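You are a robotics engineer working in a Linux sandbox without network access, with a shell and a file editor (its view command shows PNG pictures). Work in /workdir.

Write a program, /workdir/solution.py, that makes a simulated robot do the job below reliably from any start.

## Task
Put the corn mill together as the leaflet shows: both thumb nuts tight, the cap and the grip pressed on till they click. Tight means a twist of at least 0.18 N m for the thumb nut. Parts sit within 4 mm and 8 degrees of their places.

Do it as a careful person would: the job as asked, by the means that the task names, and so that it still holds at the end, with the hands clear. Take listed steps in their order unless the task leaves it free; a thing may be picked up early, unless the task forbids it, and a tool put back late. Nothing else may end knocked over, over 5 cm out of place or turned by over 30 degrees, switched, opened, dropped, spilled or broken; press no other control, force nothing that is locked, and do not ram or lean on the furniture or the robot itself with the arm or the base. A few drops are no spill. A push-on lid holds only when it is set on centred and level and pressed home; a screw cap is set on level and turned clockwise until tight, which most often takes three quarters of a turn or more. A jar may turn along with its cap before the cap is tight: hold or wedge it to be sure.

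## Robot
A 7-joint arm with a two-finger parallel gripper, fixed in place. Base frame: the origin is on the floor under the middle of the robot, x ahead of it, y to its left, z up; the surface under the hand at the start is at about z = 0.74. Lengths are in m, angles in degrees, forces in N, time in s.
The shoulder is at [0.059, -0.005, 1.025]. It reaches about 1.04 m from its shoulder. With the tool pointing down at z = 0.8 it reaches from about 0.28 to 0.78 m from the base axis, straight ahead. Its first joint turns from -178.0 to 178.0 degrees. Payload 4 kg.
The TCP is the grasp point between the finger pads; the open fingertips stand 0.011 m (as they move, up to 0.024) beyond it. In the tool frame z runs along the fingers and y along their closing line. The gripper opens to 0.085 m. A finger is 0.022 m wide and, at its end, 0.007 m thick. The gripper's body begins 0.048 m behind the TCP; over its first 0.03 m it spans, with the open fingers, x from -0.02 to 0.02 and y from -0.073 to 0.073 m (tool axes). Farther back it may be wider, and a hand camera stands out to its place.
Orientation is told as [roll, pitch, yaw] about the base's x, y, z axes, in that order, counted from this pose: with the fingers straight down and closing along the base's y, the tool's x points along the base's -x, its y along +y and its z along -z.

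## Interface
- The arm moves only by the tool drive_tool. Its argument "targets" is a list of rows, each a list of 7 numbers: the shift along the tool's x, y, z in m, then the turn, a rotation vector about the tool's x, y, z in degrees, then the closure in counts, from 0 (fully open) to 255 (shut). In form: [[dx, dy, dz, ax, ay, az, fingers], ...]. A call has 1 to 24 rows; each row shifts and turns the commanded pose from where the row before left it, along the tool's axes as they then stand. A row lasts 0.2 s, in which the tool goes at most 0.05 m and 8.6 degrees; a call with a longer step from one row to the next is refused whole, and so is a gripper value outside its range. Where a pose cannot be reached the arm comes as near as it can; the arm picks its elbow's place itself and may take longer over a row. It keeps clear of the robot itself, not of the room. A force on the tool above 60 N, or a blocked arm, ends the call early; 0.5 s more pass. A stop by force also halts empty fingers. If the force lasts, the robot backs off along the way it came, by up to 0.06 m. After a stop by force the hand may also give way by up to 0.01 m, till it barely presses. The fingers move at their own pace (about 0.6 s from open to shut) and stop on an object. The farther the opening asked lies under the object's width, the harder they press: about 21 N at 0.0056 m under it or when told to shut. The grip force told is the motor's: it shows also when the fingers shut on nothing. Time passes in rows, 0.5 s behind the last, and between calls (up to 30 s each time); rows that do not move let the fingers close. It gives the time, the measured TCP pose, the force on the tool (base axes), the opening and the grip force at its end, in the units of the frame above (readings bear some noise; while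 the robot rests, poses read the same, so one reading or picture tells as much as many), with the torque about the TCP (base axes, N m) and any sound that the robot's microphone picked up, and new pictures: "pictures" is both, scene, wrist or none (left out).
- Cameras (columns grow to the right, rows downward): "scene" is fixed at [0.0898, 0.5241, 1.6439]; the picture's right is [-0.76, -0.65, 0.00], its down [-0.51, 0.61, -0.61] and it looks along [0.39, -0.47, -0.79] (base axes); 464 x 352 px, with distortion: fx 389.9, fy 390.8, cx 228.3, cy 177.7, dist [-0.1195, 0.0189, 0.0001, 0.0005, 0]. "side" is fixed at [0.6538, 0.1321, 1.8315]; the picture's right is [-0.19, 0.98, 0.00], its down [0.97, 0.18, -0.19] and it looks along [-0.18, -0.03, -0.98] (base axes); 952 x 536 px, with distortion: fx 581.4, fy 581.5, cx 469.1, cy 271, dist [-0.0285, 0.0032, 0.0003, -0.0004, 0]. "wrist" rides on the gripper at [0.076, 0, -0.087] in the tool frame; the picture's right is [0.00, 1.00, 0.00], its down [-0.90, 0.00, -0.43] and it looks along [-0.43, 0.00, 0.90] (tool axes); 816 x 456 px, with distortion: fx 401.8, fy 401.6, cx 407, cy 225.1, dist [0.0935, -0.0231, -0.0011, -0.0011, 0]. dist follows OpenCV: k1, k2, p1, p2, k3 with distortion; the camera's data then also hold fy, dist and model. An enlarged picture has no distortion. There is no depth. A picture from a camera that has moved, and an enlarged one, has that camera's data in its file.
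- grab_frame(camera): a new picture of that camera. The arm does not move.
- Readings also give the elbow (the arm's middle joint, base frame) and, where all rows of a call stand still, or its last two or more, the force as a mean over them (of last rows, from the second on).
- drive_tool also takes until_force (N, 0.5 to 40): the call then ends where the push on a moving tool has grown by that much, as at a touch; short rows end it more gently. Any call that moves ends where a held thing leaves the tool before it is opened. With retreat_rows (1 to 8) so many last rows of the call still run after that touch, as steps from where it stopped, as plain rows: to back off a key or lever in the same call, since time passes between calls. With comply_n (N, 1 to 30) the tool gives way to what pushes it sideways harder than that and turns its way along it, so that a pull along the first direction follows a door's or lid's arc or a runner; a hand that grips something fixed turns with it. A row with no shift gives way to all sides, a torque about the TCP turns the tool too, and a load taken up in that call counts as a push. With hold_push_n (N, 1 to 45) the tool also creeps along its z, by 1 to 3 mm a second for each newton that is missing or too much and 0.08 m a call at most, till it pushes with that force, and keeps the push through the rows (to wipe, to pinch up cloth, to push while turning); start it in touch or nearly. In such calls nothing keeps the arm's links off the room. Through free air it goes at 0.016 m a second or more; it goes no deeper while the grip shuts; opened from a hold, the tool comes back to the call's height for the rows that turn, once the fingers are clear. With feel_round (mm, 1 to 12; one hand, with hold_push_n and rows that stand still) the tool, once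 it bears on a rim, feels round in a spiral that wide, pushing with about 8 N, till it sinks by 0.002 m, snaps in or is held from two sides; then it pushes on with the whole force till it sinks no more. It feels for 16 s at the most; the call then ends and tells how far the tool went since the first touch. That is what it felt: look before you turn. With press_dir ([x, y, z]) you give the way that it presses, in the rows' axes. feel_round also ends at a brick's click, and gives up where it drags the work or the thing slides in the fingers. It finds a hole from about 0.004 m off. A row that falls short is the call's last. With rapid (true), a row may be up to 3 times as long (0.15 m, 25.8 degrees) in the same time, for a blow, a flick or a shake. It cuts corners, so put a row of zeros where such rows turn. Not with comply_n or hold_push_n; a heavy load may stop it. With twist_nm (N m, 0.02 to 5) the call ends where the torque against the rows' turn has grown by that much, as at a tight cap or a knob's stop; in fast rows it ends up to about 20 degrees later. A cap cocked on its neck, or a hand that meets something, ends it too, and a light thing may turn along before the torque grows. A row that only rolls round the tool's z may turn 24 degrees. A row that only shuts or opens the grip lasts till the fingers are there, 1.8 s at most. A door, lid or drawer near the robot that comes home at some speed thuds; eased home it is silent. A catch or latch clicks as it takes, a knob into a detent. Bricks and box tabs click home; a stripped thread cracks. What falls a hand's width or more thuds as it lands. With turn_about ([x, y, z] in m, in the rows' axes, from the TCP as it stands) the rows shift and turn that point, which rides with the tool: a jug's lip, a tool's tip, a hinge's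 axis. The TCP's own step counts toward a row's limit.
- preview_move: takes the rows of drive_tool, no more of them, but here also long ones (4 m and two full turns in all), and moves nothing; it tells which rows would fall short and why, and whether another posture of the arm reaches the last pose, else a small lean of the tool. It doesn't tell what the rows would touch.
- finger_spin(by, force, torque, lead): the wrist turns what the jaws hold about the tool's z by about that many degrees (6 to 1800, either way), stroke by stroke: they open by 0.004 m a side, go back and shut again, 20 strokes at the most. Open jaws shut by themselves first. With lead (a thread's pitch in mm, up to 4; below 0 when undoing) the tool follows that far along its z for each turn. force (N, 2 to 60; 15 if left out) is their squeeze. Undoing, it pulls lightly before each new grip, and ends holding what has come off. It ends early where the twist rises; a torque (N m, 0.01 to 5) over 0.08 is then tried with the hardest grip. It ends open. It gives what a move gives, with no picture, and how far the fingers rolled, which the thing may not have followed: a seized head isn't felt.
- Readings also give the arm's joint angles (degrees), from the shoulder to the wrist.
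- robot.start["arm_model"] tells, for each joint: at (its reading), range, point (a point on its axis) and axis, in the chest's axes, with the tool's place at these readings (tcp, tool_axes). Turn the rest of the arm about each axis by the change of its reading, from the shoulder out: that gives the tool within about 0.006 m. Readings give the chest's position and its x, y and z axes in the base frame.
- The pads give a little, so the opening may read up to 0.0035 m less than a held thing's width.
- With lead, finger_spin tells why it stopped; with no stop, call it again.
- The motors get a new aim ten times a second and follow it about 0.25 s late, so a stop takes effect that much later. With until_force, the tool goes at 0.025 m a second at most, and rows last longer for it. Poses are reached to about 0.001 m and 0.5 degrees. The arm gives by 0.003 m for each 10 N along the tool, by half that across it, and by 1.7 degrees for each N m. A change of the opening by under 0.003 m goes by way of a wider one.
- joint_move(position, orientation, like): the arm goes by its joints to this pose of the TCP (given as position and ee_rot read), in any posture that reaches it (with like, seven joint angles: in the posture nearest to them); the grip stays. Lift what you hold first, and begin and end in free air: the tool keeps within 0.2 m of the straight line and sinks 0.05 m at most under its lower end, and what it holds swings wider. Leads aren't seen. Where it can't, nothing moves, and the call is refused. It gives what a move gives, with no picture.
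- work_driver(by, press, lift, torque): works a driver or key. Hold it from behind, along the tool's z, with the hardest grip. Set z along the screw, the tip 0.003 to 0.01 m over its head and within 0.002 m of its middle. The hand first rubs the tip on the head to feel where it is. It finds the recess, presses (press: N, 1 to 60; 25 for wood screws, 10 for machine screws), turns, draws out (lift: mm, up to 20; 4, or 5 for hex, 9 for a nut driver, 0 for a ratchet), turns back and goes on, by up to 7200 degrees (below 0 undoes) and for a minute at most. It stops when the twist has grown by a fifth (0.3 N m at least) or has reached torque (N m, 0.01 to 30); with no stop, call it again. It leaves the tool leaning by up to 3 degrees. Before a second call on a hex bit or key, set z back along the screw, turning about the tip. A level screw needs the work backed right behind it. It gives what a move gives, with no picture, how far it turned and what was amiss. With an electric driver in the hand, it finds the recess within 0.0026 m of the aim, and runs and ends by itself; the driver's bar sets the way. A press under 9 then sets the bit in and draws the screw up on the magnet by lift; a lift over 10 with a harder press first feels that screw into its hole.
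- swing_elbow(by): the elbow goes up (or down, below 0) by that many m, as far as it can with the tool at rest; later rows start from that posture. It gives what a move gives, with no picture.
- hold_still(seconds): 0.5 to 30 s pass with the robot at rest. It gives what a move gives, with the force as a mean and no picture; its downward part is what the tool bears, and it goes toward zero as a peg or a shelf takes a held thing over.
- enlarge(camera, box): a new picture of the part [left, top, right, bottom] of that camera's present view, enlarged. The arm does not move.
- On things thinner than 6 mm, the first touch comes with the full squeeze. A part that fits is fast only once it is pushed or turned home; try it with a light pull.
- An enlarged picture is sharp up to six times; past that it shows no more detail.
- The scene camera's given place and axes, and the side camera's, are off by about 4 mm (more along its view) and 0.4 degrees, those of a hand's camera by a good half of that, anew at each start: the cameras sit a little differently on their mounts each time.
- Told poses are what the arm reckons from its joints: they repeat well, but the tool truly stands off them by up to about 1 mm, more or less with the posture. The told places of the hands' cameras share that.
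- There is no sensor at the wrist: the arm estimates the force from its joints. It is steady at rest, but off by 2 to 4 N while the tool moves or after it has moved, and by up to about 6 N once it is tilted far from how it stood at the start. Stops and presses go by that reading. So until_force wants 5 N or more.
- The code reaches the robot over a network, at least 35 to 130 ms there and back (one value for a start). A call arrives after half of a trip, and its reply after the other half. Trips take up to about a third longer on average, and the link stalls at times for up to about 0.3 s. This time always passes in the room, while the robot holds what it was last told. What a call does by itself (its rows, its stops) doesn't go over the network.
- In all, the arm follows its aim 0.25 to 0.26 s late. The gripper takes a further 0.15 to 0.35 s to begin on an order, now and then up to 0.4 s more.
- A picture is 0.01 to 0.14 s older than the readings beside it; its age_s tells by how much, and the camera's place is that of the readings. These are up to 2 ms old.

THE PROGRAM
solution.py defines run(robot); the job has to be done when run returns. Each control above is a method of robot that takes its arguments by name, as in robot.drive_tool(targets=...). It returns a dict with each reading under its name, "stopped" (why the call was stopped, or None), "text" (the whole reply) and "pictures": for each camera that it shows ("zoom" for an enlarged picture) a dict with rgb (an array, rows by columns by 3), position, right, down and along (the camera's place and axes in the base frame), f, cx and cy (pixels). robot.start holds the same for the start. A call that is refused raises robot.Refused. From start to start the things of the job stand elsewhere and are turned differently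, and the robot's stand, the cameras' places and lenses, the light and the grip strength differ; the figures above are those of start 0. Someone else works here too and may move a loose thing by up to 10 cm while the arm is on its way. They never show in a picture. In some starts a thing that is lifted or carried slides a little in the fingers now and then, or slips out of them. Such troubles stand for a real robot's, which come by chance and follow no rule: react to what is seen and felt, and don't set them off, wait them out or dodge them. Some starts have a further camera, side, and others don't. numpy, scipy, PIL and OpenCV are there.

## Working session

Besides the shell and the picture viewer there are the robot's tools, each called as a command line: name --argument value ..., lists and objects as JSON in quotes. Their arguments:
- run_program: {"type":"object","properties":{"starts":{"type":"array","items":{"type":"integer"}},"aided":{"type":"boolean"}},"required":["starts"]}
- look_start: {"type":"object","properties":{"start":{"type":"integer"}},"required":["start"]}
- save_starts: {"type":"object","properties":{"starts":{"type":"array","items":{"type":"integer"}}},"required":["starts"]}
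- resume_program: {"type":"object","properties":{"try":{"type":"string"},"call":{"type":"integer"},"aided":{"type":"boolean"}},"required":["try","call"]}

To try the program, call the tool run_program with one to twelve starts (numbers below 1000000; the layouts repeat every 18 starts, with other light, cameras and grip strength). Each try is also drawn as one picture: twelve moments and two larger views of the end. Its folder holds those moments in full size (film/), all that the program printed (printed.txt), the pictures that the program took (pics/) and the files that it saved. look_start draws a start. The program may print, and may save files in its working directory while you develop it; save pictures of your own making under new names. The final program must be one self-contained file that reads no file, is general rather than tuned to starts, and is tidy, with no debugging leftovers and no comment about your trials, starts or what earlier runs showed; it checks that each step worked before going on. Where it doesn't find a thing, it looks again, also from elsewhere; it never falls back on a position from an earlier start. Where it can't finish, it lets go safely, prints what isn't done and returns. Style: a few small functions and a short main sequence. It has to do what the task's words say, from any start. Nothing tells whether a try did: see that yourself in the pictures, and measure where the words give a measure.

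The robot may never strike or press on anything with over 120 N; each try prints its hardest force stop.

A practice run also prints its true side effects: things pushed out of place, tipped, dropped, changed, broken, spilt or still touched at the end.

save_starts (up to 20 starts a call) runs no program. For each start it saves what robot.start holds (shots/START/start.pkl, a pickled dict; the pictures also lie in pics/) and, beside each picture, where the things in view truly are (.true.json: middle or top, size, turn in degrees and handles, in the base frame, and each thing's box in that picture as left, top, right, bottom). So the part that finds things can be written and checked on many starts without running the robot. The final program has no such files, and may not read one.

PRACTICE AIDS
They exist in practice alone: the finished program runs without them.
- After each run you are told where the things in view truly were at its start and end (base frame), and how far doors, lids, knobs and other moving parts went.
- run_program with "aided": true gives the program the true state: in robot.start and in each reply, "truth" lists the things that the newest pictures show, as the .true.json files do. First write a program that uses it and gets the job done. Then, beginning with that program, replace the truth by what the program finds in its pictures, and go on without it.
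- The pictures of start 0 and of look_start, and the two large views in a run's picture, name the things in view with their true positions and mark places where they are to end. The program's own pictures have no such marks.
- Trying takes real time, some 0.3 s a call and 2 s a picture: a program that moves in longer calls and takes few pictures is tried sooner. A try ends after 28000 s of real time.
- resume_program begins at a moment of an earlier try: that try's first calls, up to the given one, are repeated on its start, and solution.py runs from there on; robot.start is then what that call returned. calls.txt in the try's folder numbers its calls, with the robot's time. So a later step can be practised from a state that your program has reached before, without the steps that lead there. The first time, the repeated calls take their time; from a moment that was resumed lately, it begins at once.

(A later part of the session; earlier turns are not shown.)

```bash
cd /workdir; cut -c1-260 $(ls -d runs/* | tail -1)/printed.txt | head -90
```

```text
/workdir/runs/007_start12 True
[13.4] unwound [0.4998, 0.0001, 1.15] [0.2, 0.1, 100.2] F [-0.1, 1.8, -0.4] M [-0.31, -0.06, -0.02] w 0.0852 g 0.0 q3 2.0 
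pads 0.7303691055776098 [-0.39045123  0.99281936  2.29969836]
mill [0.54813623 0.10323366 0.73960215] -144.54955316911497 0.7204331008093672 [-0.59204624  1.17362693  2.25902964] [ 0.18091275  0.15767449 -0.01669355]
drawer seen [-0.13778796  0.154561   -0.25371046] 0.644031758839515 lean 0
[32.6] at [0.4395, 0.4133, 0.7769] [0.2, -0.2, 99.2] F [-0.7, 0.6, -0.2] M [-0.12, -0.07, 0.21] w 0.0701 g 0.0 q3 71.8 
[34.5] shut [0.4393, 0.4134, 0.7772] [0.2, -0.1, 99.2] F [-0.9, 0.0, -0.3] M [-0.09, -0.1, 0.26] w 0.0559 g 39.6 q3 71.8 
[35.7] lift [0.4391, 0.4137, 0.7985] [0.2, -0.2, 99.3] F [0.2, 0.4, -1.0] M [-0.11, 0.04, 0.12] w 0.0559 g 39.4 q3 72.6 
[38.9] hover [0.4558, 0.2336, 0.7931] [0.3, -0.4, 125.3] F [0.2, 1.3, -0.5] M [-0.15, 0.07, 0.22] w 0.0559 g 39.6 q3 68.6 
  in hand [-0.07 -0.08  0.96] [-0.   0.1  0.6] 0.59
  mill now [0. 0. 0.] yaw -0.0 tilt 0.0 0.0
[42.5] before [0.4576, 0.2292, 0.7916] [0.3, -0.3, 125.8] F [0.6, 1.2, 0.2] M [-0.35, 0.13, 0.14] w 0.0559 g 40.1 q3 68.3 
[46.1] in [0.493, 0.1809, 0.7916] [0.3, -0.3, 125.8] F [0.1, 1.7, 0.4] M [-0.34, 0.23, 0.07] w 0.0559 g 40.0 q3 67.7 
[ -0.19 -65.92  13.65] yaw -0.2 tilt 0.1
[47.3] open [0.493, 0.181, 0.7916] [0.3, -0.3, 125.8] F [0.2, 1.9, 0.8] M [-0.28, 0.21, 0.01] w 0.0612 g 0.0 q3 67.7 
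  after [ -0.99 -66.27  13.34] yaw 0.0 tilt 1.5 0.73
   truth [('mill body', [0.548, 0.101, 0.825], -145.0, 0), ('meal drawer', [0.51, 0.157, 0.774], -145.0, 0)]
[53.8] pushstart [0.464, 0.2226, 0.7858] [-0.1, 0.1, -54.6] F [0.4, 1.3, 1.6] M [-0.41, 0.04, 0.04] w 0.0 g 32.0 q3 -53.7 
[58.4] pushed [0.4929, 0.1821, 0.7862] [0.0, 0.1, -54.6] F [0.9, 2.9, 0.8] M [-0.43, 0.24, 0.07] w 0.0 g 30.1 q3 -53.7 {'stopped in row 19': "the force on the tool changed by as much as was asked; the commanded pose now lies on the row's line, as far along as 
[ -0.75 -96.41  46.33] yaw -90.1 tilt 179.9
   truth [('mill body', [0.548, 0.101, 0.825], -145.0, 0), ('meal drawer', [0.534, 0.122, 0.774], -145.0, 0)]
ring seen [ 0.31657681  1.65337271 -0.27159535] 0.7940182259768124 lean 0
[74.2] at [0.7209, 0.1463, 0.7729] [0.0, 0.0, -172.1] F [0.5, 1.8, 0.2] M [-0.42, 0.09, 0.24] w 0.0703 g 0.1 q3 -30.0 
[76.0] shut [0.7209, 0.1461, 0.7725] [0.0, 0.0, -172.1] F [0.3, 1.9, 0.0] M [-0.42, 0.06, 0.17] w 0.054 g 40.0 q3 -30.0 
[77.2] lift [0.7215, 0.1468, 0.7924] [0.0, 0.0, -172.1] F [1.1, 1.2, -3.5] M [-0.07, -0.06, 0.19] w 0.054 g 39.9 q3 -30.1 
[81.0] hover [0.548, 0.1028, 0.874] [-0.2, 0.2, -144.9] F [1.0, 0.8, -1.7] M [-0.11, 0.04, 0.13] w 0.054 g 38.8 q3 -39.7 
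  in hand [-0.85  0.03 -0.77] [ 0.1 -0.5  0.3] 0.84
  mill now [0.39 0.1  0.2 ] yaw -0.0 tilt 0.0 0.83
[86.2] over [0.5479, 0.1027, 0.8664] [-0.2, 0.6, -144.4] F [0.3, 0.2, -1.9] M [-0.33, -0.02, 0.15] w 0.054 g 40.0 q3 -39.4 
   off [-0.22331744  0.70986757 12.81365161]
[88.6] down [0.5476, 0.1025, 0.8546] [-0.2, 0.6, -144.4] F [0.8, 1.3, -1.1] M [-0.15, -0.05, -0.01] w 0.054 g 39.4 q3 -38.7 {'stopped in row 9': "the force on the tool changed by as much as was asked; the commanded pose now lies on the row's line, as far along
   off [-0.52331744  0.50986757  1.01365161]
[89.8] open [0.5476, 0.1025, 0.8547] [-0.2, 0.6, -144.4] F [0.8, 1.2, 1.1] M [-0.11, -0.09, 0.05] w 0.0616 g 0.1 q3 -38.7 
  after [-0.18 -0.4  82.82] yaw -0.2 tilt 0.4 0.88
   truth [('mill body', [0.548, 0.101, 0.825], -145.0, 0), ('burr ring', [0.548, 0.102, 0.835], -40.0, 0)]
real 76.22003769874573
spindle seen [0.21733005 0.08271806 0.05325003] 0.38904492466881063 lean 0
[98.1] at [0.5506, 0.4712, 0.8501] [0.2, 0.2, 102.0] F [0.6, 1.2, 0.6] M [-0.45, 0.13, 0.11] w 0.0248 g 0.1 q3 31.1 
[99.3] shut [0.5506, 0.4711, 0.85] [0.2, 0.2, 101.9] F [0.5, 1.4, 0.7] M [-0.28, 0.12, 0.18] w 0.012 g 39.7 q3 31.1 
[100.5] lift [0.5503, 0.4713, 0.8698] [0.2, 0.2, 101.9] F [0.6, 0.8, -2.1] M [-0.02, 0.17, 0.05] w 0.012 g 39.5 q3 31.2 
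[104.9] hover [0.549, 0.1024, 0.9548] [0.2, -0.2, 110.5] F [0.3, 0.4, -2.0] M [0.0, 0.07, -0.01] w 0.012 g 39.6 q3 34.4 
  in hand [ 1.18 -0.04 -1.72] [-0.4 -0.8 -0.6] 0.6
  mill now [0.46 0.66 0.12] yaw 0.0 tilt 0.0 0.65
[109.2] over [0.5475, 0.103, 0.9465] [-0.3, 0.8, 110.0] F [0.3, 0.8, -1.4] M [-0.23, 0.07, 0.08] w 0.012 g 39.5 q3 34.7 
   off [2.08415656e-02 7.69399326e-02 2.90308238e+01]
[113.4] down [0.5482, 0.1025, 0.9202] [-0.3, 0.8, 110.0] F [0.2, 0.4, -0.3] M [-0.11, 0.15, 0.15] w 0.012 g 40.4 q3 33.8 {'stopped in row 17': "the force on the tool changed by as much as was asked; the commanded pose now lies on the row's line, as far along a
   off [ 0.72084157 -0.42306007  2.73082384]
[114.8] open [0.5482, 0.1025, 0.9202] [-0.3, 0.8, 110.0] F [0.3, 0.5, 0.0] M [-0.07, 0.14, 0.05] w 0.0161 g 0.1 q3 33.8 
  after [ 0.73  0.89 84.19] yaw -104.8 tilt 0.4 0.45
   truth [('mill body', [0.548, 0.101, 0.825], -145.0, 0), ('burr spindle', [0.549, 0.102, 0.885], -146.0, 0), ('spindle cap', [0.522, -0.325, 0.749], 118.0, 0)]
real 102.83111691474915
hopper seen [ 0.06215744  1.1224125  -0.47725791] 0.8965198642229043 lean 24
[130.1] at [0.6068, 0.3313, 0.8147] [-0.1, -24.1, -59.6] F [0.9, 1.2, 1.8] M [0.1, 0.11, 0.1] w 0.0173 g 0.1 q3 -7.2 
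[131.4] shut [0.6066, 0.3312, 0.8142] [-0.2, -24.0, -59.0] F [0.9, 1.0, 1.4] M [0.05, 0.39, 0.14] w 0.0032 g 35.1 q3 -7.4 
[132.6] lift [0.6071, 0.3313, 0.8343] [-0.2, -24.0, -59.1] F [0.6, 0.0, -2.1] M [-0.13, 0.32, 0.0] w 0.0032 g 35.9 q3 -7.6 
[136.6] hover [0.4998, 0.107, 1.0217] [-0.4, -24.0, -84.6] F [0.1, 0.8, -1.3] M [-0.03, 0.06, 0.19] w 0.0032 g 35.0 q3 -5.0 
  in hand [ 0.4   0.19 -2.1 ] [-1.2 -0.6  0.4] 0.81
  mill now [-0.18 -1.03 -0.14] yaw -0.1 tilt 0.0 0.61
[143.7] over [0.4991, 0.1054, 0.9139] [-1.5, -23.1, -84.3] F [0.7, 1.3, -1.5] M [-0.31, 0.14, 0.2] w 0.0032 g 35.4 q3 -4.9 
   off [-0.39123705 -0.29505988 20.16802748]
[147.1] down [0.4998, 0.1052, 0.8944] [-1.4, -23.1, -84.3] F [0.2, 1.6, 1.4] M [-0.41, 0.2, 0.0] w 0.0032 g 35.0 q3 -4.7 {'stopped in row 13': "the force on the tool changed by as much as was asked; the commanded pose now lies on the row's line, as far along a
   off [ 0.41050575 -0.45184709  0.74514652]
[148.4] open [0.4998, 0.1052, 0.8944] [-1.4, -23.1, -84.3] F [-0.1, 1.7, 1.0] M [-0.36, 0.06, 0.13] w 0.01 g 0.0 q3 -4.7 
  after [-0.13  0.21 91.8 ] yaw -120.3 tilt 0.1 0.88
   truth [('mill body', [0.548, 0.101, 0.825], -145.0, 0), ('copper hopper', [0.548, 0.102, 0.858], 81.0, 0), ('hopper board', [0.615, 0.379, 0.746], -91.0, 0)]
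real 140.64286541938782
bar seen [ 0.63870756  1.91311875 -0.03341533] 0.9216900965039232 lean 0
[156.1] at [0.7351, -0.0912, 0.7765] [-0.3, -0.1, -94.2] F [-0.3, 0.2, 0.0] M [-0.12, 0.09, 0.02] w 0.0379 g 0.1 q3 -8.5 
[157.3] shut [0.7354, -0.0913, 0.7777] [0.3, 0.1, -94.2] F [0.6, 0.3, -0.4] M [-0.09, -0.11, 0.03] w 0.024 g 40.0 q3 -8.6 
[158.5] lift [0.7346, -0.0911, 0.7975] [0.2, 0.2, -94.2] F [0.0, 0.7, -3.5] M [0.0, 0.02, 0.11] w 0.024 g 40.0 q3 -8.8 
[162.4] hover [0.5478, 0.1032, 0.9826] [-0.4, -0.3, -144.2] F [0.1, 0.6, -2.0] M [-0.13, 0.07, -0.2] w 0.024 g 39.5 q3 -2.6 
  in hand [-0.58  0.04  0.66] [ 0.3 -0.1  0. ] 0.88
  mill now [-0.47 -0.15 -0.04] yaw -0.1 tilt 0.0 0.7
[165.8] over [0.5486, 0.1031, 0.9396] [-0.4, -0.3, -144.2] F [-0.1, 0.0, -1.5] M [-0.14, -0.01, -0.02] w 0.024 g 40.2 q3 -2.6 
   off [-0.26165112  0.07727546 21.89300082]
[169.3] down [0.5488, 0.1029, 0.9182] [-0.4, -0.3, -144.2] F [0.0, 0.1, -1.7] M [-0.26, -0.09, 0.05] w 0.024 g 39.8 q3 -2.7 {'stopped in row 14': "the force on the tool changed by as much as was asked; the commanded pose now lies on the row's line, as far alon
   off [-0.06165112 -0.12272454  0.49300082]
[170.5] open [0.5489, 0.103, 0.9183] [-0.4, -0.3, -144.2] F [0.2, 0.4, 0.7] M [-0.25, -0.03, -0.04] w 0.0295 g 0.0 q3 -2.7 
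  after [ -1.34  -0.33 153.61] yaw 0.2 tilt 0.4 0.89
   truth [('mill body', [0.548, 0.101, 0.825], -145.0, 0), ('bridge bar', [0.548, 0.102, 0.897], -144.0, 0)]
real 186.25838828086853
mill [0.54834041 0.10378822 0.7395585 ] -144.4596069177009 0.8378098650345545 [-0.59204624  1.17362693  2.25902964] [ 0.18091275  0.15767449 -0.01669355]
nut seen [ 0.53463434  1.80514093 -0.10227177] 0.7052278201032861 lean 0
[184.6] at [0.4593, -0.2023, 0.7678] [-0.1, 0.2, 118.8] F [-2.0, 0.7, 4.9] M [0.06, -0.26, 0.1] w 0.0415 g 0.2 q3 17.9 
[186.3] shut [0.4603, -0.2027, 0.7677] [0.0, 0.2, 118.8] F [-1.9, 1.0, 5.1] M [-0.09, -0.06, 0.01] w 0.0281 g 39.6 q3 18.1 
[187.5] lift [0.4594, -0.2023, 0.7857] [0.1, 0.2, 118.9] F [-0.4, -0.1, -0.7] M [-0.09, -0.07, 0.07] w 0.0281 g 39.8 q3 19.2 
[192.7] hover [0.6041, 0.142, 0.9568] [-0.4, 0.2, -144.6] F [0.0, 1.3, -0.2] M [-0.28, 0.09, 0.12] w 0.0281 g 39.8 q3 -0.5 
  in hand [-1.14  0.03  0.91] [-0.4  0.6 -0. ] 0.69
  mill now [0.83 0.69 0.03] yaw -0.0 tilt 0.0 0.8
[198.0] over [0.603, 0.1412, 0.9414] [-0.5, -0.3, -144.5] F [0.5, 1.1, 0.2] M [-0.35, 0.05, 0.13] w 0.0281 g 39.4 q3 -0.5 
```

```bash
cd /workdir && ls -la . src my runs && wc -l src/* my/*.py
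```

```text
.:
total 88
drwxr-xr-x  9 agent agent  4096 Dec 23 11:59 .
drwxr-xr-x 22 root  root   4096 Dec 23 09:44 ..
drwxr-xr-x  2 agent agent  4096 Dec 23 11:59 __pycache__
drwxr-xr-x  2 agent agent  4096 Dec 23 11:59 my
drwxr-xr-x  2 agent agent  4096 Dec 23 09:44 pics
drwxr-xr-x  8 agent agent  4096 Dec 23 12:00 runs
drwxr-xr-x 20 agent agent  4096 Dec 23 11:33 shots
-rw-r--r--  1 agent agent 46130 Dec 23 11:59 solution.py
drwxr-xr-x  2 agent agent  4096 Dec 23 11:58 src
drwxr-xr-x  3 agent agent  4096 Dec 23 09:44 start0

my:
total 16880
drwxr-xr-x 2 agent agent    4096 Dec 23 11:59 .
drwxr-xr-x 9 agent agent    4096 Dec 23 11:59 ..
-rw-r--r-- 1 agent agent    3628 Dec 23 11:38 base.py
-rwxr-xr-x 1 agent agent     123 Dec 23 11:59 build.sh
-rw-r--r-- 1 agent agent     360 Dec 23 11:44 dev.py
-rw-r--r-- 1 agent agent    6038 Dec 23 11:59 exp1.py
-rw-r--r-- 1 agent agent 2687160 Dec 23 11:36 leaf.png
-rw-r--r-- 1 agent agent 1159786 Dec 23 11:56 m.png
-rw-r--r-- 1 agent agent     638 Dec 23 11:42 mont.py
-rw-r--r-- 1 agent agent     278 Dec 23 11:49 mount9.pkl
-rw-r--r-- 1 agent agent    7610 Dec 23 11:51 params.py
-rw-r--r-- 1 agent agent     657 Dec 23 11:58 seed.py
-rw-r--r-- 1 agent agent 4542461 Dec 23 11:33 side_0.png
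-rw-r--r-- 1 agent agent 4477721 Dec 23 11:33 side_1.png
-rw-r--r-- 1 agent agent 4326228 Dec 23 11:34 side_2.png
-rw-r--r-- 1 agent agent     750 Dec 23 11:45 t1.py
-rw-r--r-- 1 agent agent    1046 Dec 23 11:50 t2.py
-rw-r--r-- 1 agent agent     667 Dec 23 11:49 t3.py
-rw-r--r-- 1 agent agent    1550 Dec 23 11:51 t4.py
-rw-r--r-- 1 agent agent    1255 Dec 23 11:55 t5.py
-rw-r--r-- 1 agent agent     730 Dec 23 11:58 t6.py
-rw-r--r-- 1 agent agent    1072 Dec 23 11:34 truth.py

runs:
total 32
drwxr-xr-x 8 agent agent 4096 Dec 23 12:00 .
drwxr-xr-x 9 agent agent 4096 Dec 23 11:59 ..
drwxr-xr-x 4 agent agent 4096 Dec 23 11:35 002_start16
drwxr-xr-x 4 agent agent 4096 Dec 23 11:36 003_start16
drwxr-xr-x 3 agent agent 4096 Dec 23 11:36 004_start16
drwxr-xr-x 4 agent agent 4096 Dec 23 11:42 005_start9
drwxr-xr-x 4 agent agent 4096 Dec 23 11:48 006_start12
drwxr-xr-x 4 agent agent 4096 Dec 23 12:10 007_start12

src:
total 56
drwxr-xr-x 2 agent agent  4096 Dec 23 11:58 .
drwxr-xr-x 9 agent agent  4096 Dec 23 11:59 ..
-rw-r--r-- 1 agent agent   184 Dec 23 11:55 00_head.py
-rw-r--r-- 1 agent agent 10410 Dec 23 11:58 10_geom.py
-rw-r--r-- 1 agent agent  7407 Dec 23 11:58 20_parts.py
-rw-r--r-- 1 agent agent  7876 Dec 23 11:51 30_fit.py
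-rw-r--r-- 1 agent agent  6326 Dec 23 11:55 40_arm.py
-rw-r--r-- 1 agent agent  7232 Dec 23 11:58 50_bench.py
   10 src/00_head.py
  240 src/10_geom.py
  128 src/20_parts.py
  151 src/30_fit.py
  138 src/40_arm.py
  125 src/50_bench.py
   72 my/base.py
    9 my/dev.py
   86 my/exp1.py
   13 my/mont.py
  108 my/params.py
    9 my/seed.py
   10 my/t1.py
   13 my/t2.py
   10 my/t3.py
   15 my/t4.py
   17 my/t5.py
   11 my/t6.py
   21 my/truth.py
 1186 total
```

```bash
cd /workdir && cat src/00_head.py src/10_geom.py src/20_parts.py
```

```text
"""Puts the corn mill together."""
import functools
import itertools

import cv2
import numpy as np
from scipy.spatial import ConvexHull
from scipy.spatial.transform import Rotation


# ---------------------------------------------------------------- poses

X, Y, Z = np.eye(3)
MM = 1e-3


def unit(v):
    return v / (np.linalg.norm(v, axis=-1, keepdims=True) + 1e-12)


def turn(axis, degrees):
    return cv2.Rodrigues(unit(np.asarray(axis, float)) * np.radians(degrees))[0]


def rotvec(R):
    return Rotation.from_matrix(R).as_rotvec()


def angle_of(R):
    return np.degrees(np.arccos(np.clip((np.trace(R[:3, :3]) - 1) / 2, -1, 1)))


def between(a, b):
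    return np.degrees(np.arccos(np.clip(unit(a) @ unit(b), -1, 1)))


def swing(a, b):
    """The shortest rotation that takes direction a to direction b."""
    axis = np.cross(a, b)
    if np.linalg.norm(axis) < 1e-9:
        axis = np.cross(a, X if abs(a[0]) < 0.9 else Y)
    return turn(axis, between(a, b))


def pose(p=(0, 0, 0), R=np.eye(3)):
    T = np.eye(4)
    T[:3, :3], T[:3, 3] = R, p
    return T


def inverse(T):
    return pose(-T[:3, :3].T @ T[:3, 3], T[:3, :3].T)


def apply(T, points):
    return points @ T[:3, :3].T + T[:3, 3]


def shifted(T, by):
    return pose(T[:3, 3] + by, T[:3, :3])


def heading(v):
    return np.degrees(np.arctan2(v[1], v[0]))


def tilt_of(T):
    return between(T[:3, 2], Z)


def wrap(degrees, period=360):
    return (degrees + period / 2) % period - period / 2


# ---------------------------------------------------------------- solids (given in mm)

class Box:
    def __init__(self, x0, x1, y0, y1, z0, z1):
        self.low, self.high = np.array([x0, y0, z0]) * MM, np.array([x1, y1, z1]) * MM

    def distance(self, points):
        d = np.abs(points - (self.low + self.high) / 2) - (self.high - self.low) / 2
        return np.linalg.norm(np.maximum(d, 0), axis=-1) + np.minimum(d.max(-1), 0)

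    def edges(self, gap):
        """Rows of: point, tangent, the normals of the two faces, crease flag, length."""
        rows, axes = [], np.eye(3)
        for i, a, b in itertools.product(range(3), (-1, 1), (-1, 1)):
            j, k, size = (i + 1) % 3, (i + 2) % 3, self.high - self.low
            count = int(size[i] / gap + 0.73) or 1
            middle = (self.low + self.high + a * size * axes[j] + b * size * axes[k]) / 2
            for s in (np.arange(count) + 0.5) / count - 0.5:
                rows.append([*(middle + s * size * axes[i]), *axes[i], *(a * axes[j]), *(b * axes[k]), 1,
                             size[i] / count])
        return np.array(rows)


class Lathe:
    """A turned solid; its (radius, height) outline runs counter-clockwise."""

    def __init__(self, outline, x=0, y=0, R=np.eye(3), z=0):
        self.outline, self.T = np.array(outline, float) * MM, pose(np.array([x, y, z]) * MM, R)
        r, (z0, z1) = self.outline[:, 0].max(), (self.outline[:, 1].min(), self.outline[:, 1].max())
        corners = apply(self.T, np.array(list(itertools.product((-r, r), (-r, r), (z0, z1)))))
        self.low, self.high = corners.min(0), corners.max(0)

    def distance(self, points):
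        local = apply(inverse(self.T), points)
        r, z = np.hypot(local[..., 0], local[..., 1]), local[..., 2]
        square, inside = np.full(r.shape, np.inf), np.zeros(r.shape, bool)
        for (r0, z0), (r1, z1) in zip(self.outline, np.roll(self.outline, -1, 0)):
            if r0 or r1:
                t = np.clip(((r - r0) * (r1 - r0) + (z - z0) * (z1 - z0)) / ((r1 - r0) ** 2 + (z1 - z0) ** 2), 0, 1)
                square = np.minimum(square, (r - r0 - t * (r1 - r0)) ** 2 + (z - z0 - t * (z1 - z0)) ** 2)
                if z0 != z1:
                    inside ^= ((z0 > z) != (z1 > z)) & (r < r0 + (z - z0) * (r1 - r0) / (z1 - z0))
        return np.sqrt(square) * np.where(inside, -1, 1)

    def edges(self, gap):
        along = np.roll(self.outline, -1, 0) - self.outline
        normals, rows = unit(along[:, ::-1] * [1, -1]), []

        def spun(v, a):
            return np.stack([v[0] * np.cos(a), v[0] * np.sin(a), v[1] + 0 * a], 1)

        for i, (corner, step) in enumerate(zip(self.outline, along)):
            if corner[0]:
                count = max(12, int(2 * np.pi * corner[0] / gap))
                a = np.arange(count) * 2 * np.pi / count
                rows.append(np.c_[spun(corner, a), spun((1, 0), a + np.pi / 2), spun(normals[i - 1], a),
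                                  spun(normals[i], a), np.full(count, normals[i - 1] @ normals[i] < 0.76),
                                  np.full(count, 2 * np.pi * corner[0] / count)])
            if abs(normals[i, 0]) > 0.05 and corner[0] + abs(step[0]):
                count, a = int(np.linalg.norm(step) / gap + 0.73) or 1, np.radians(np.arange(0, 360, 9))
                for s in (np.arange(count) + 0.5) / count:
                    rows.append(np.c_[spun(corner + s * step, a), spun(unit(step), a),
                                      spun(normals[i], a - np.radians(4.5)), spun(normals[i], a + np.radians(4.5)),
                                      0 * a, 0 * a + np.linalg.norm(step) / count])
        rows = np.vstack(rows)
        rows[:, :12] = (rows[:, :12].reshape(-1, 4, 3) @ self.T[:3, :3].T).reshape(-1, 12)
        rows[:, :3] += self.T[:3, 3]
        return rows


class Link:
    """A bar with round ends that runs from a to b in the y-z plane."""

    def __init__(self, a, b, radius, half_width):
        self.a, self.b, self.radius, self.half = np.array(a) * MM, np.array(b) * MM, radius * MM, half_width * MM
        self.low = np.r_[-self.half, np.minimum(self.a, self.b) - self.radius]
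        self.high = np.r_[self.half, np.maximum(self.a, self.b) + self.radius]

    def distance(self, points):
        off, run = points[..., 1:] - self.a, self.b - self.a
        flat = np.linalg.norm(off - np.clip(off @ run / (run @ run), 0, 1)[..., None] * run, axis=-1) - self.radius
        side = np.abs(points[..., 0]) - self.half
        return np.hypot(np.maximum(flat, 0), np.maximum(side, 0)) + np.minimum(np.maximum(flat, side), 0)


def rod(radius, z0, z1, **place):
    return Lathe([(0, z0), (radius, z0), (radius, z1), (0, z1)], **place)


def tube(inner, outer, z0, z1):
    return Lathe([(inner, z0), (outer, z0), (outer, z1), (inner, z1)])


def hole(radius, x, z, side):
    """The edge rows of a round hole in a face that looks up (side 1) or down (side -1)."""
    a = np.radians(np.arange(0, 360, 20))
    c, s, o = np.cos(a), np.sin(a), np.zeros(len(a))
    return np.c_[(x + radius * c) * MM, radius * s * MM, o + z * MM, -s, c, o, o, o, o + side, o, o, o + side,
                 o + 1, o + 2 * np.pi * radius * MM / len(a)]


def seam(start, end, normal):
    """The edge rows of a straight mark on a face."""
    start, end = np.array(start) * MM, np.array(end) * MM
    count = int(np.linalg.norm(end - start) / (1.5 * MM) + 0.73)
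    return np.array([[*(start + s * (end - start)), *unit(end - start), *normal, *normal, 1,
                      np.linalg.norm(end - start) / count] for s in (np.arange(count) + 0.5) / count])


class Shape:
    """A union of solids, with samples of the edges that can show in a picture."""

    def __init__(self, solids, marks=(), gap=1.5):
        self.solids, self.marks, self.gap = solids, list(marks), gap * MM
        self.low = np.min([s.low for s in solids], 0)
        self.high = np.max([s.high for s in solids], 0)
        self.middle, self.radius = (self.low + self.high) / 2, np.linalg.norm(self.high - self.low) / 2

    def distance(self, points):
        return np.min([s.distance(points) for s in self.solids], 0)

    def edges(self):
        rows = np.vstack([s.edges(self.gap) for s in self.solids])
        free = [self.distance(rows[:, :3] + 0.4 * MM * rows[:, k:k + 3]) > 0.2 * MM for k in (6, 9)]
        return np.vstack([rows[free[0] & free[1]], *self.marks])

    def cloud(self):
        """Points spread over the surface."""
        parts = []
        for solid in self.solids:
            step = np.clip(np.linalg.norm(solid.high - solid.low) / 25, 2.5 * MM, 7 * MM)
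            ranges = [np.linspace(a, b, int((b - a) / step) + 2) for a, b in zip(solid.low, solid.high)]
            points = np.stack(np.meshgrid(*ranges), -1).reshape(-1, 3)
            points = points[np.abs(solid.distance(points)) < 0.6 * step]
            slope = np.stack([solid.distance(points + e) - solid.distance(points - e) for e in np.eye(3) * 1e-5], 1)
            parts.append(points - solid.distance(points)[:, None] * unit(slope))
        points = np.vstack(parts)
        return points[self.distance(points) > -0.5 * MM]

    def gap_to(self, points, limit):
        """The least distance to any of the points (in this shape's frame), up to the limit."""
        points = points[((points > self.low - limit) & (points < self.high + limit)).all(1)]
        for solid in self.solids:
            near = points[((points > solid.low - max(limit, 0)) & (points < solid.high + max(limit, 0))).all(1)]
            if len(near):
                limit = min(limit, solid.distance(near).min())
        return limit

    def hull(self):
        return self.cloud[ConvexHull(self.cloud).vertices]

    def hides(self, points, eye):
        """Which of the points (in this shape's frame) lie behind the shape as seen from the eye."""
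        ray = unit(eye - points)
        t0, t1 = (self.low - points) / (ray + 1e-12), (self.high - points) / (ray + 1e-12)
        at = np.maximum(np.minimum(t0, t1).max(1), 0.8 * MM)
        end = np.minimum(np.maximum(t0, t1).min(1), np.linalg.norm(eye - points, axis=1) - 30 * MM)
        hidden, live = np.zeros(len(points), bool), np.flatnonzero(at < end)
        while len(live):
            steps = np.minimum(at[live, None] + np.arange(8) * 1.5 * MM, end[live, None])
            d = self.distance(points[live, None] + steps[..., None] * ray[live, None])
            hidden[live] = d.min(1) < -0.15 * MM
            at[live] += 12 * MM + np.maximum(d[:, -1] - 1.5 * MM, 0)
            live = live[~hidden[live] & (at[live] < end[live])]
        return hidden

    def outline(self, eye):
        """The edge rows that show from an eye given in this shape's frame."""
        rows = self.edges
        ray = unit(eye - rows[:, :3])
        a, b = (ray * rows[:, 6:9]).sum(1), (ray * rows[:, 9:12]).sum(1)
        rows = rows[((a > 0) != (b > 0)) | ((rows[:, 12] > 0) & (np.maximum(a, b) > 0))]
        return rows[~self.hides(rows[:, :3], eye)]
# ---------------------------------------------------------------- the mill's parts and the hand

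TABLE = 0.74
POST, CRANK_ARM = 68, 95

BODY = Shape([Box(-84.3, 84.3, -74.3, 74.3, 0, 12), Box(-81.7, 81.7, -65.7, 65.7, 74.3, 81.8),
              Box(-70, -30, -60, 60, 12, 74.3), Box(30, 70, -60, 60, 12, 74.3), Box(-30, 30, -60, 60, 56, 74.3),
              Box(-30, 30, 48, 60, 12, 56), tube(29, 35.9, 81.8, 91.8),
              *(rod(7, 81.8, 152.6, x=x) for x in (-POST, POST)), *(rod(3, 152.6, 171, x=x) for x in (-POST, POST))],
             gap=2.5)
DRAWER = Shape([Box(-28, -24, -34, 61, 0, 40), Box(24, 28, -34, 61, 0, 40), Box(-24, 24, 57, 61, 0, 40),
                Box(-24, 24, -34, -30, 0, 40), Box(-24, 24, -30, 57, 0, 4), Box(-28, 28, -42, -34, 0, 40),
                Lathe([(0, 0), (4, 0), (4, 5), (8.4, 10), (8.4, 19), (0, 19)], y=-42, z=20, R=turn(X, 90))], gap=2)
RING = Shape([tube(19.6, 28, 0, 25.3)])
SPINDLE = Shape([Lathe([(0, 0), (17, 0), (17, 3), (8, 28), (0, 28)]), rod(5.3, 28, 98.7),
                 Box(-4, 4, -4, 4, 98.7, 115), rod(2.4, 115, 126)], gap=1.2)
HOPPER = Shape([Lathe([(29.3, 0), (32.3, 0), (32.3, 16.4), (50.4, 38.5), (50.4, 52), (47.1, 52), (47.1, 40),
                       (29.3, 17.5)])], gap=2)
BAR = Shape([Box(-82, 82, -12, 12, 0, 10)], [hole(r, x, z, side) for r, x in ((6.5, 0), (3.6, POST), (3.6, -POST))
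                                             for z, side in ((10, 1), (0, -1))])
NUT = Shape([tube(3.2, 13.4, 0, 15)], gap=1)
CRANK = Shape([Box(-12, 12, -12, -4.2, 0, 14), Box(-12, 12, 4.2, 12, 0, 14), Box(-12, -4.2, -4.2, 4.2, 0, 14),
               Box(4.2, 12, -4.2, 4.2, 0, 14), Box(12, 90, -6.6, 6.6, 0, 10), rod(11.6, 0, 10, x=CRANK_ARM),
               rod(3.5, 10, 30, x=CRANK_ARM)])
CAP = Shape([Lathe([(2.8, 0), (10.7, 0), (10.7, 13), (9.3, 16), (4.5, 18.6), (0, 19), (0, 12), (2.8, 12)])], gap=1)
GRIP = Shape([Lathe([(4, 0), (11.9, 0), (11.9, 23.5), (15, 27.7), (15, 36), (12.6, 39.2), (6, 41.7), (0, 42), (0, 22),
                     (4, 22)])], gap=1)
BOARD = Shape([Box(-125, 125, -125, 125, 0, 12)], gap=4)
LEAFLET = Shape([Box(-200, 200, 0, 3, 0, 300)], gap=5)

CAMERA = pose(np.array([75.6, 0, -87.6]) * MM, turn(Y, -25.49) @ turn(Z, 90))
OPEN = 85.2


def fingertip(width):
    """How far (mm) the fingertips stand beyond the TCP at this opening (mm)."""
    return np.sqrt(57 ** 2 - ((width - 11) / 2) ** 2) - 32.9


def pads(width):
    tip, inner = fingertip(width), width / 2
    sides = [sorted([s * inner, s * (inner + 6.75)]) for s in (-1, 1)]
    return Shape([Box(-11, 11, *y, tip - 37.5, tip - 2.5) for y in sides],
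                 [seam([11, y, tip - 37.5], [11, y, tip - 2.5], X) for y in (inner + 1.6, -inner - 1.6)], gap=1)


@functools.cache
def hand(width):
    tip, inner = fingertip(width), width / 2
    joint, heel = np.array([inner + 7.2, tip - 44.2]), np.array([inner + 25.1, tip - 50.7])
    knuckle = np.radians(-6.8 + 45.8 * (1 - width / OPEN))
    elbow = np.array([30.6 + 31.7 * np.cos(knuckle), -83.8 + 31.7 * np.sin(knuckle)])
    links = [((12.7, -77.3), joint, 6, 19.5), (joint, heel, 6.5, 9), (heel, elbow, 6.5, 13.5),
             (elbow, (30.6, -83.8), 6.5, 13.5)]
    solids = [Box(-20, 20, -38, 38, -100, -62), rod(43, -145, -82), rod(48, -340, -145),
              Box(40, 104, -25, 25, -135, -76), Box(0, 92, -55, 55, -215, -150)]
    for s in (-1, 1):
        solids += [Box(-11, 11, *sorted([s * inner, s * (inner + 7)]), tip - 37.5, tip),
                   Box(-7.5, 7.5, *sorted([s * (inner + 7), s * (inner + 13.5)]), tip - 44, tip - 7)]
        solids += [Link(np.multiply(a, (s, 1)), np.multiply(b, (s, 1)), r, half) for a, b, r, half in links]
    return Shape(solids)


class Grasp:
    """Where the tool stands in a part's frame when it holds it."""

    def __init__(self, T, width, lean, cost):
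        self.T, self.width, self.lean, self.cost = T, width, lean, cost


def grasps(width, low, high, spot=(0, 0), flat=0, wanted=12, cost=0.0, both=False, tips=None):
    """Grasps that close along the part's y on a face from height low to high, flat mm to each side of spot."""
    face = np.array([(x, z) for x in np.linspace(-flat, flat, 5) for z in np.linspace(low, high, 25)])
    found = []
    for lean, side, tip in itertools.product((0, 12, -12, 24, -24, 35, -35, 45, -45, 60, -60, 75, -75, 90, -90),
                                             (0, 4, -4, 7, -7), tips or np.arange(low - 2, high - 2, 2.0)):
        R = turn(Y, lean) @ DOWN
        end = np.array([0, 0, tip]) + side * R[:, 0]
        across, back = ((face - end[::2]) @ R[::2, k] for k in (0, 2))
        touching = face[(np.abs(across) < 10.5) & (back < -0.5) & (back > -35)]
        length = np.ptp(touching[:, 1]) if len(touching) else 0
        if length >= 0.38 * wanted and side * lean >= 0 and (lean or not side):
            T = pose((end + [*spot, 0] - fingertip(width) * R[:, 2]) * MM, R)
            price = cost + 3 * max(0, 1 - length / wanted) + (lean / 30) ** 2 + abs(side) / 12 + 0.01 * (high - tip)
            found += [Grasp(T @ pose(R=turn(Z, a)), width, lean, price) for a in ((0, 180) if both else (0,))]
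    return found


def sideways(found):
    """The same grasps for a part that is held along its x."""
    return [Grasp(pose(R=turn(Z, 90)) @ g.T, g.width, g.lean, g.cost) for g in found]


class Thing:
    """A thing on the table. home is its place in the mill's frame, period the turn about its z that changes
    nothing, entry the way it comes from and lean how far the hand may lean while putting it there."""

    def __init__(self, name, shape, home=(0, 0, 0), period=360, grasps=(), entry=0, lean=0):
        self.name, self.shape, self.home, self.period = name, shape, pose(np.array(home) * MM), period
        self.grasps, self.entry, self.lean = sorted(grasps, key=lambda g: g.cost), entry * MM * Z, lean
        self.T, self.views, self.fitted = None, [], False

    @property
    def middle(self):
        return apply(self.T, self.shape.middle)

    def alike(self, T):
        return [T @ pose(R=turn(Z, a)) for a in range(0, 360, self.period)]


def mill_parts():
    """The loose parts, in the leaflet's order."""
    drawer = Thing("drawer", DRAWER, (0, -26, 12), 360, sideways(grasps(56, 4, 40, (-30, 0), 8, 20, both=True)), 0, 35)
    nuts = [Thing("nut", NUT, (x, 0, 162.6), 15, grasps(28, 1, 14, wanted=10), 16, 0) for x in (-POST, POST)]
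    return [drawer,
            Thing("ring", RING, (0, 0, 81.8), 15, grasps(56, 1, 25), 16, 35),
            Thing("spindle", SPINDLE, (0, 0, 81.8), 15, grasps(10.6, 45, 98, wanted=20, tips=range(50, 90, 6)), 32, 24),
            Thing("hopper", HOPPER, (0, 0, 91.8), 15, grasps(3.3, 40, 52, (0, 48.8), wanted=10, both=True), 122, 35),
            Thing("bar", BAR, (0, 0, 152.6), 180, [g for x in (0, 22, -22, 40, -40) for g in
                                                   grasps(24, 0, 10, (x, 0), 9, 7, abs(x) / 40, True)], 62, 35),
            *nuts,
            Thing("crank", CRANK, (0, 0, 180.5), 360, grasps(24, 0, 14, (0, 0), 9, 10, both=True)
                  + grasps(13.2, 0, 10, (32, 0), 9, 7, 1.0, True), 34, 35),
            Thing("cap", CAP, (0, 0, 195), 15, grasps(21.4, 0, 13, wanted=9), 20, 0),
            Thing("grip", GRIP, (CRANK_ARM, 0, 190.5), 15, grasps(23.8, 0, 23, wanted=14, cost=9)[:0]
                  + grasps(30, 27, 36, wanted=8, tips=range(10, 30, 3)), 27, 0)]
```

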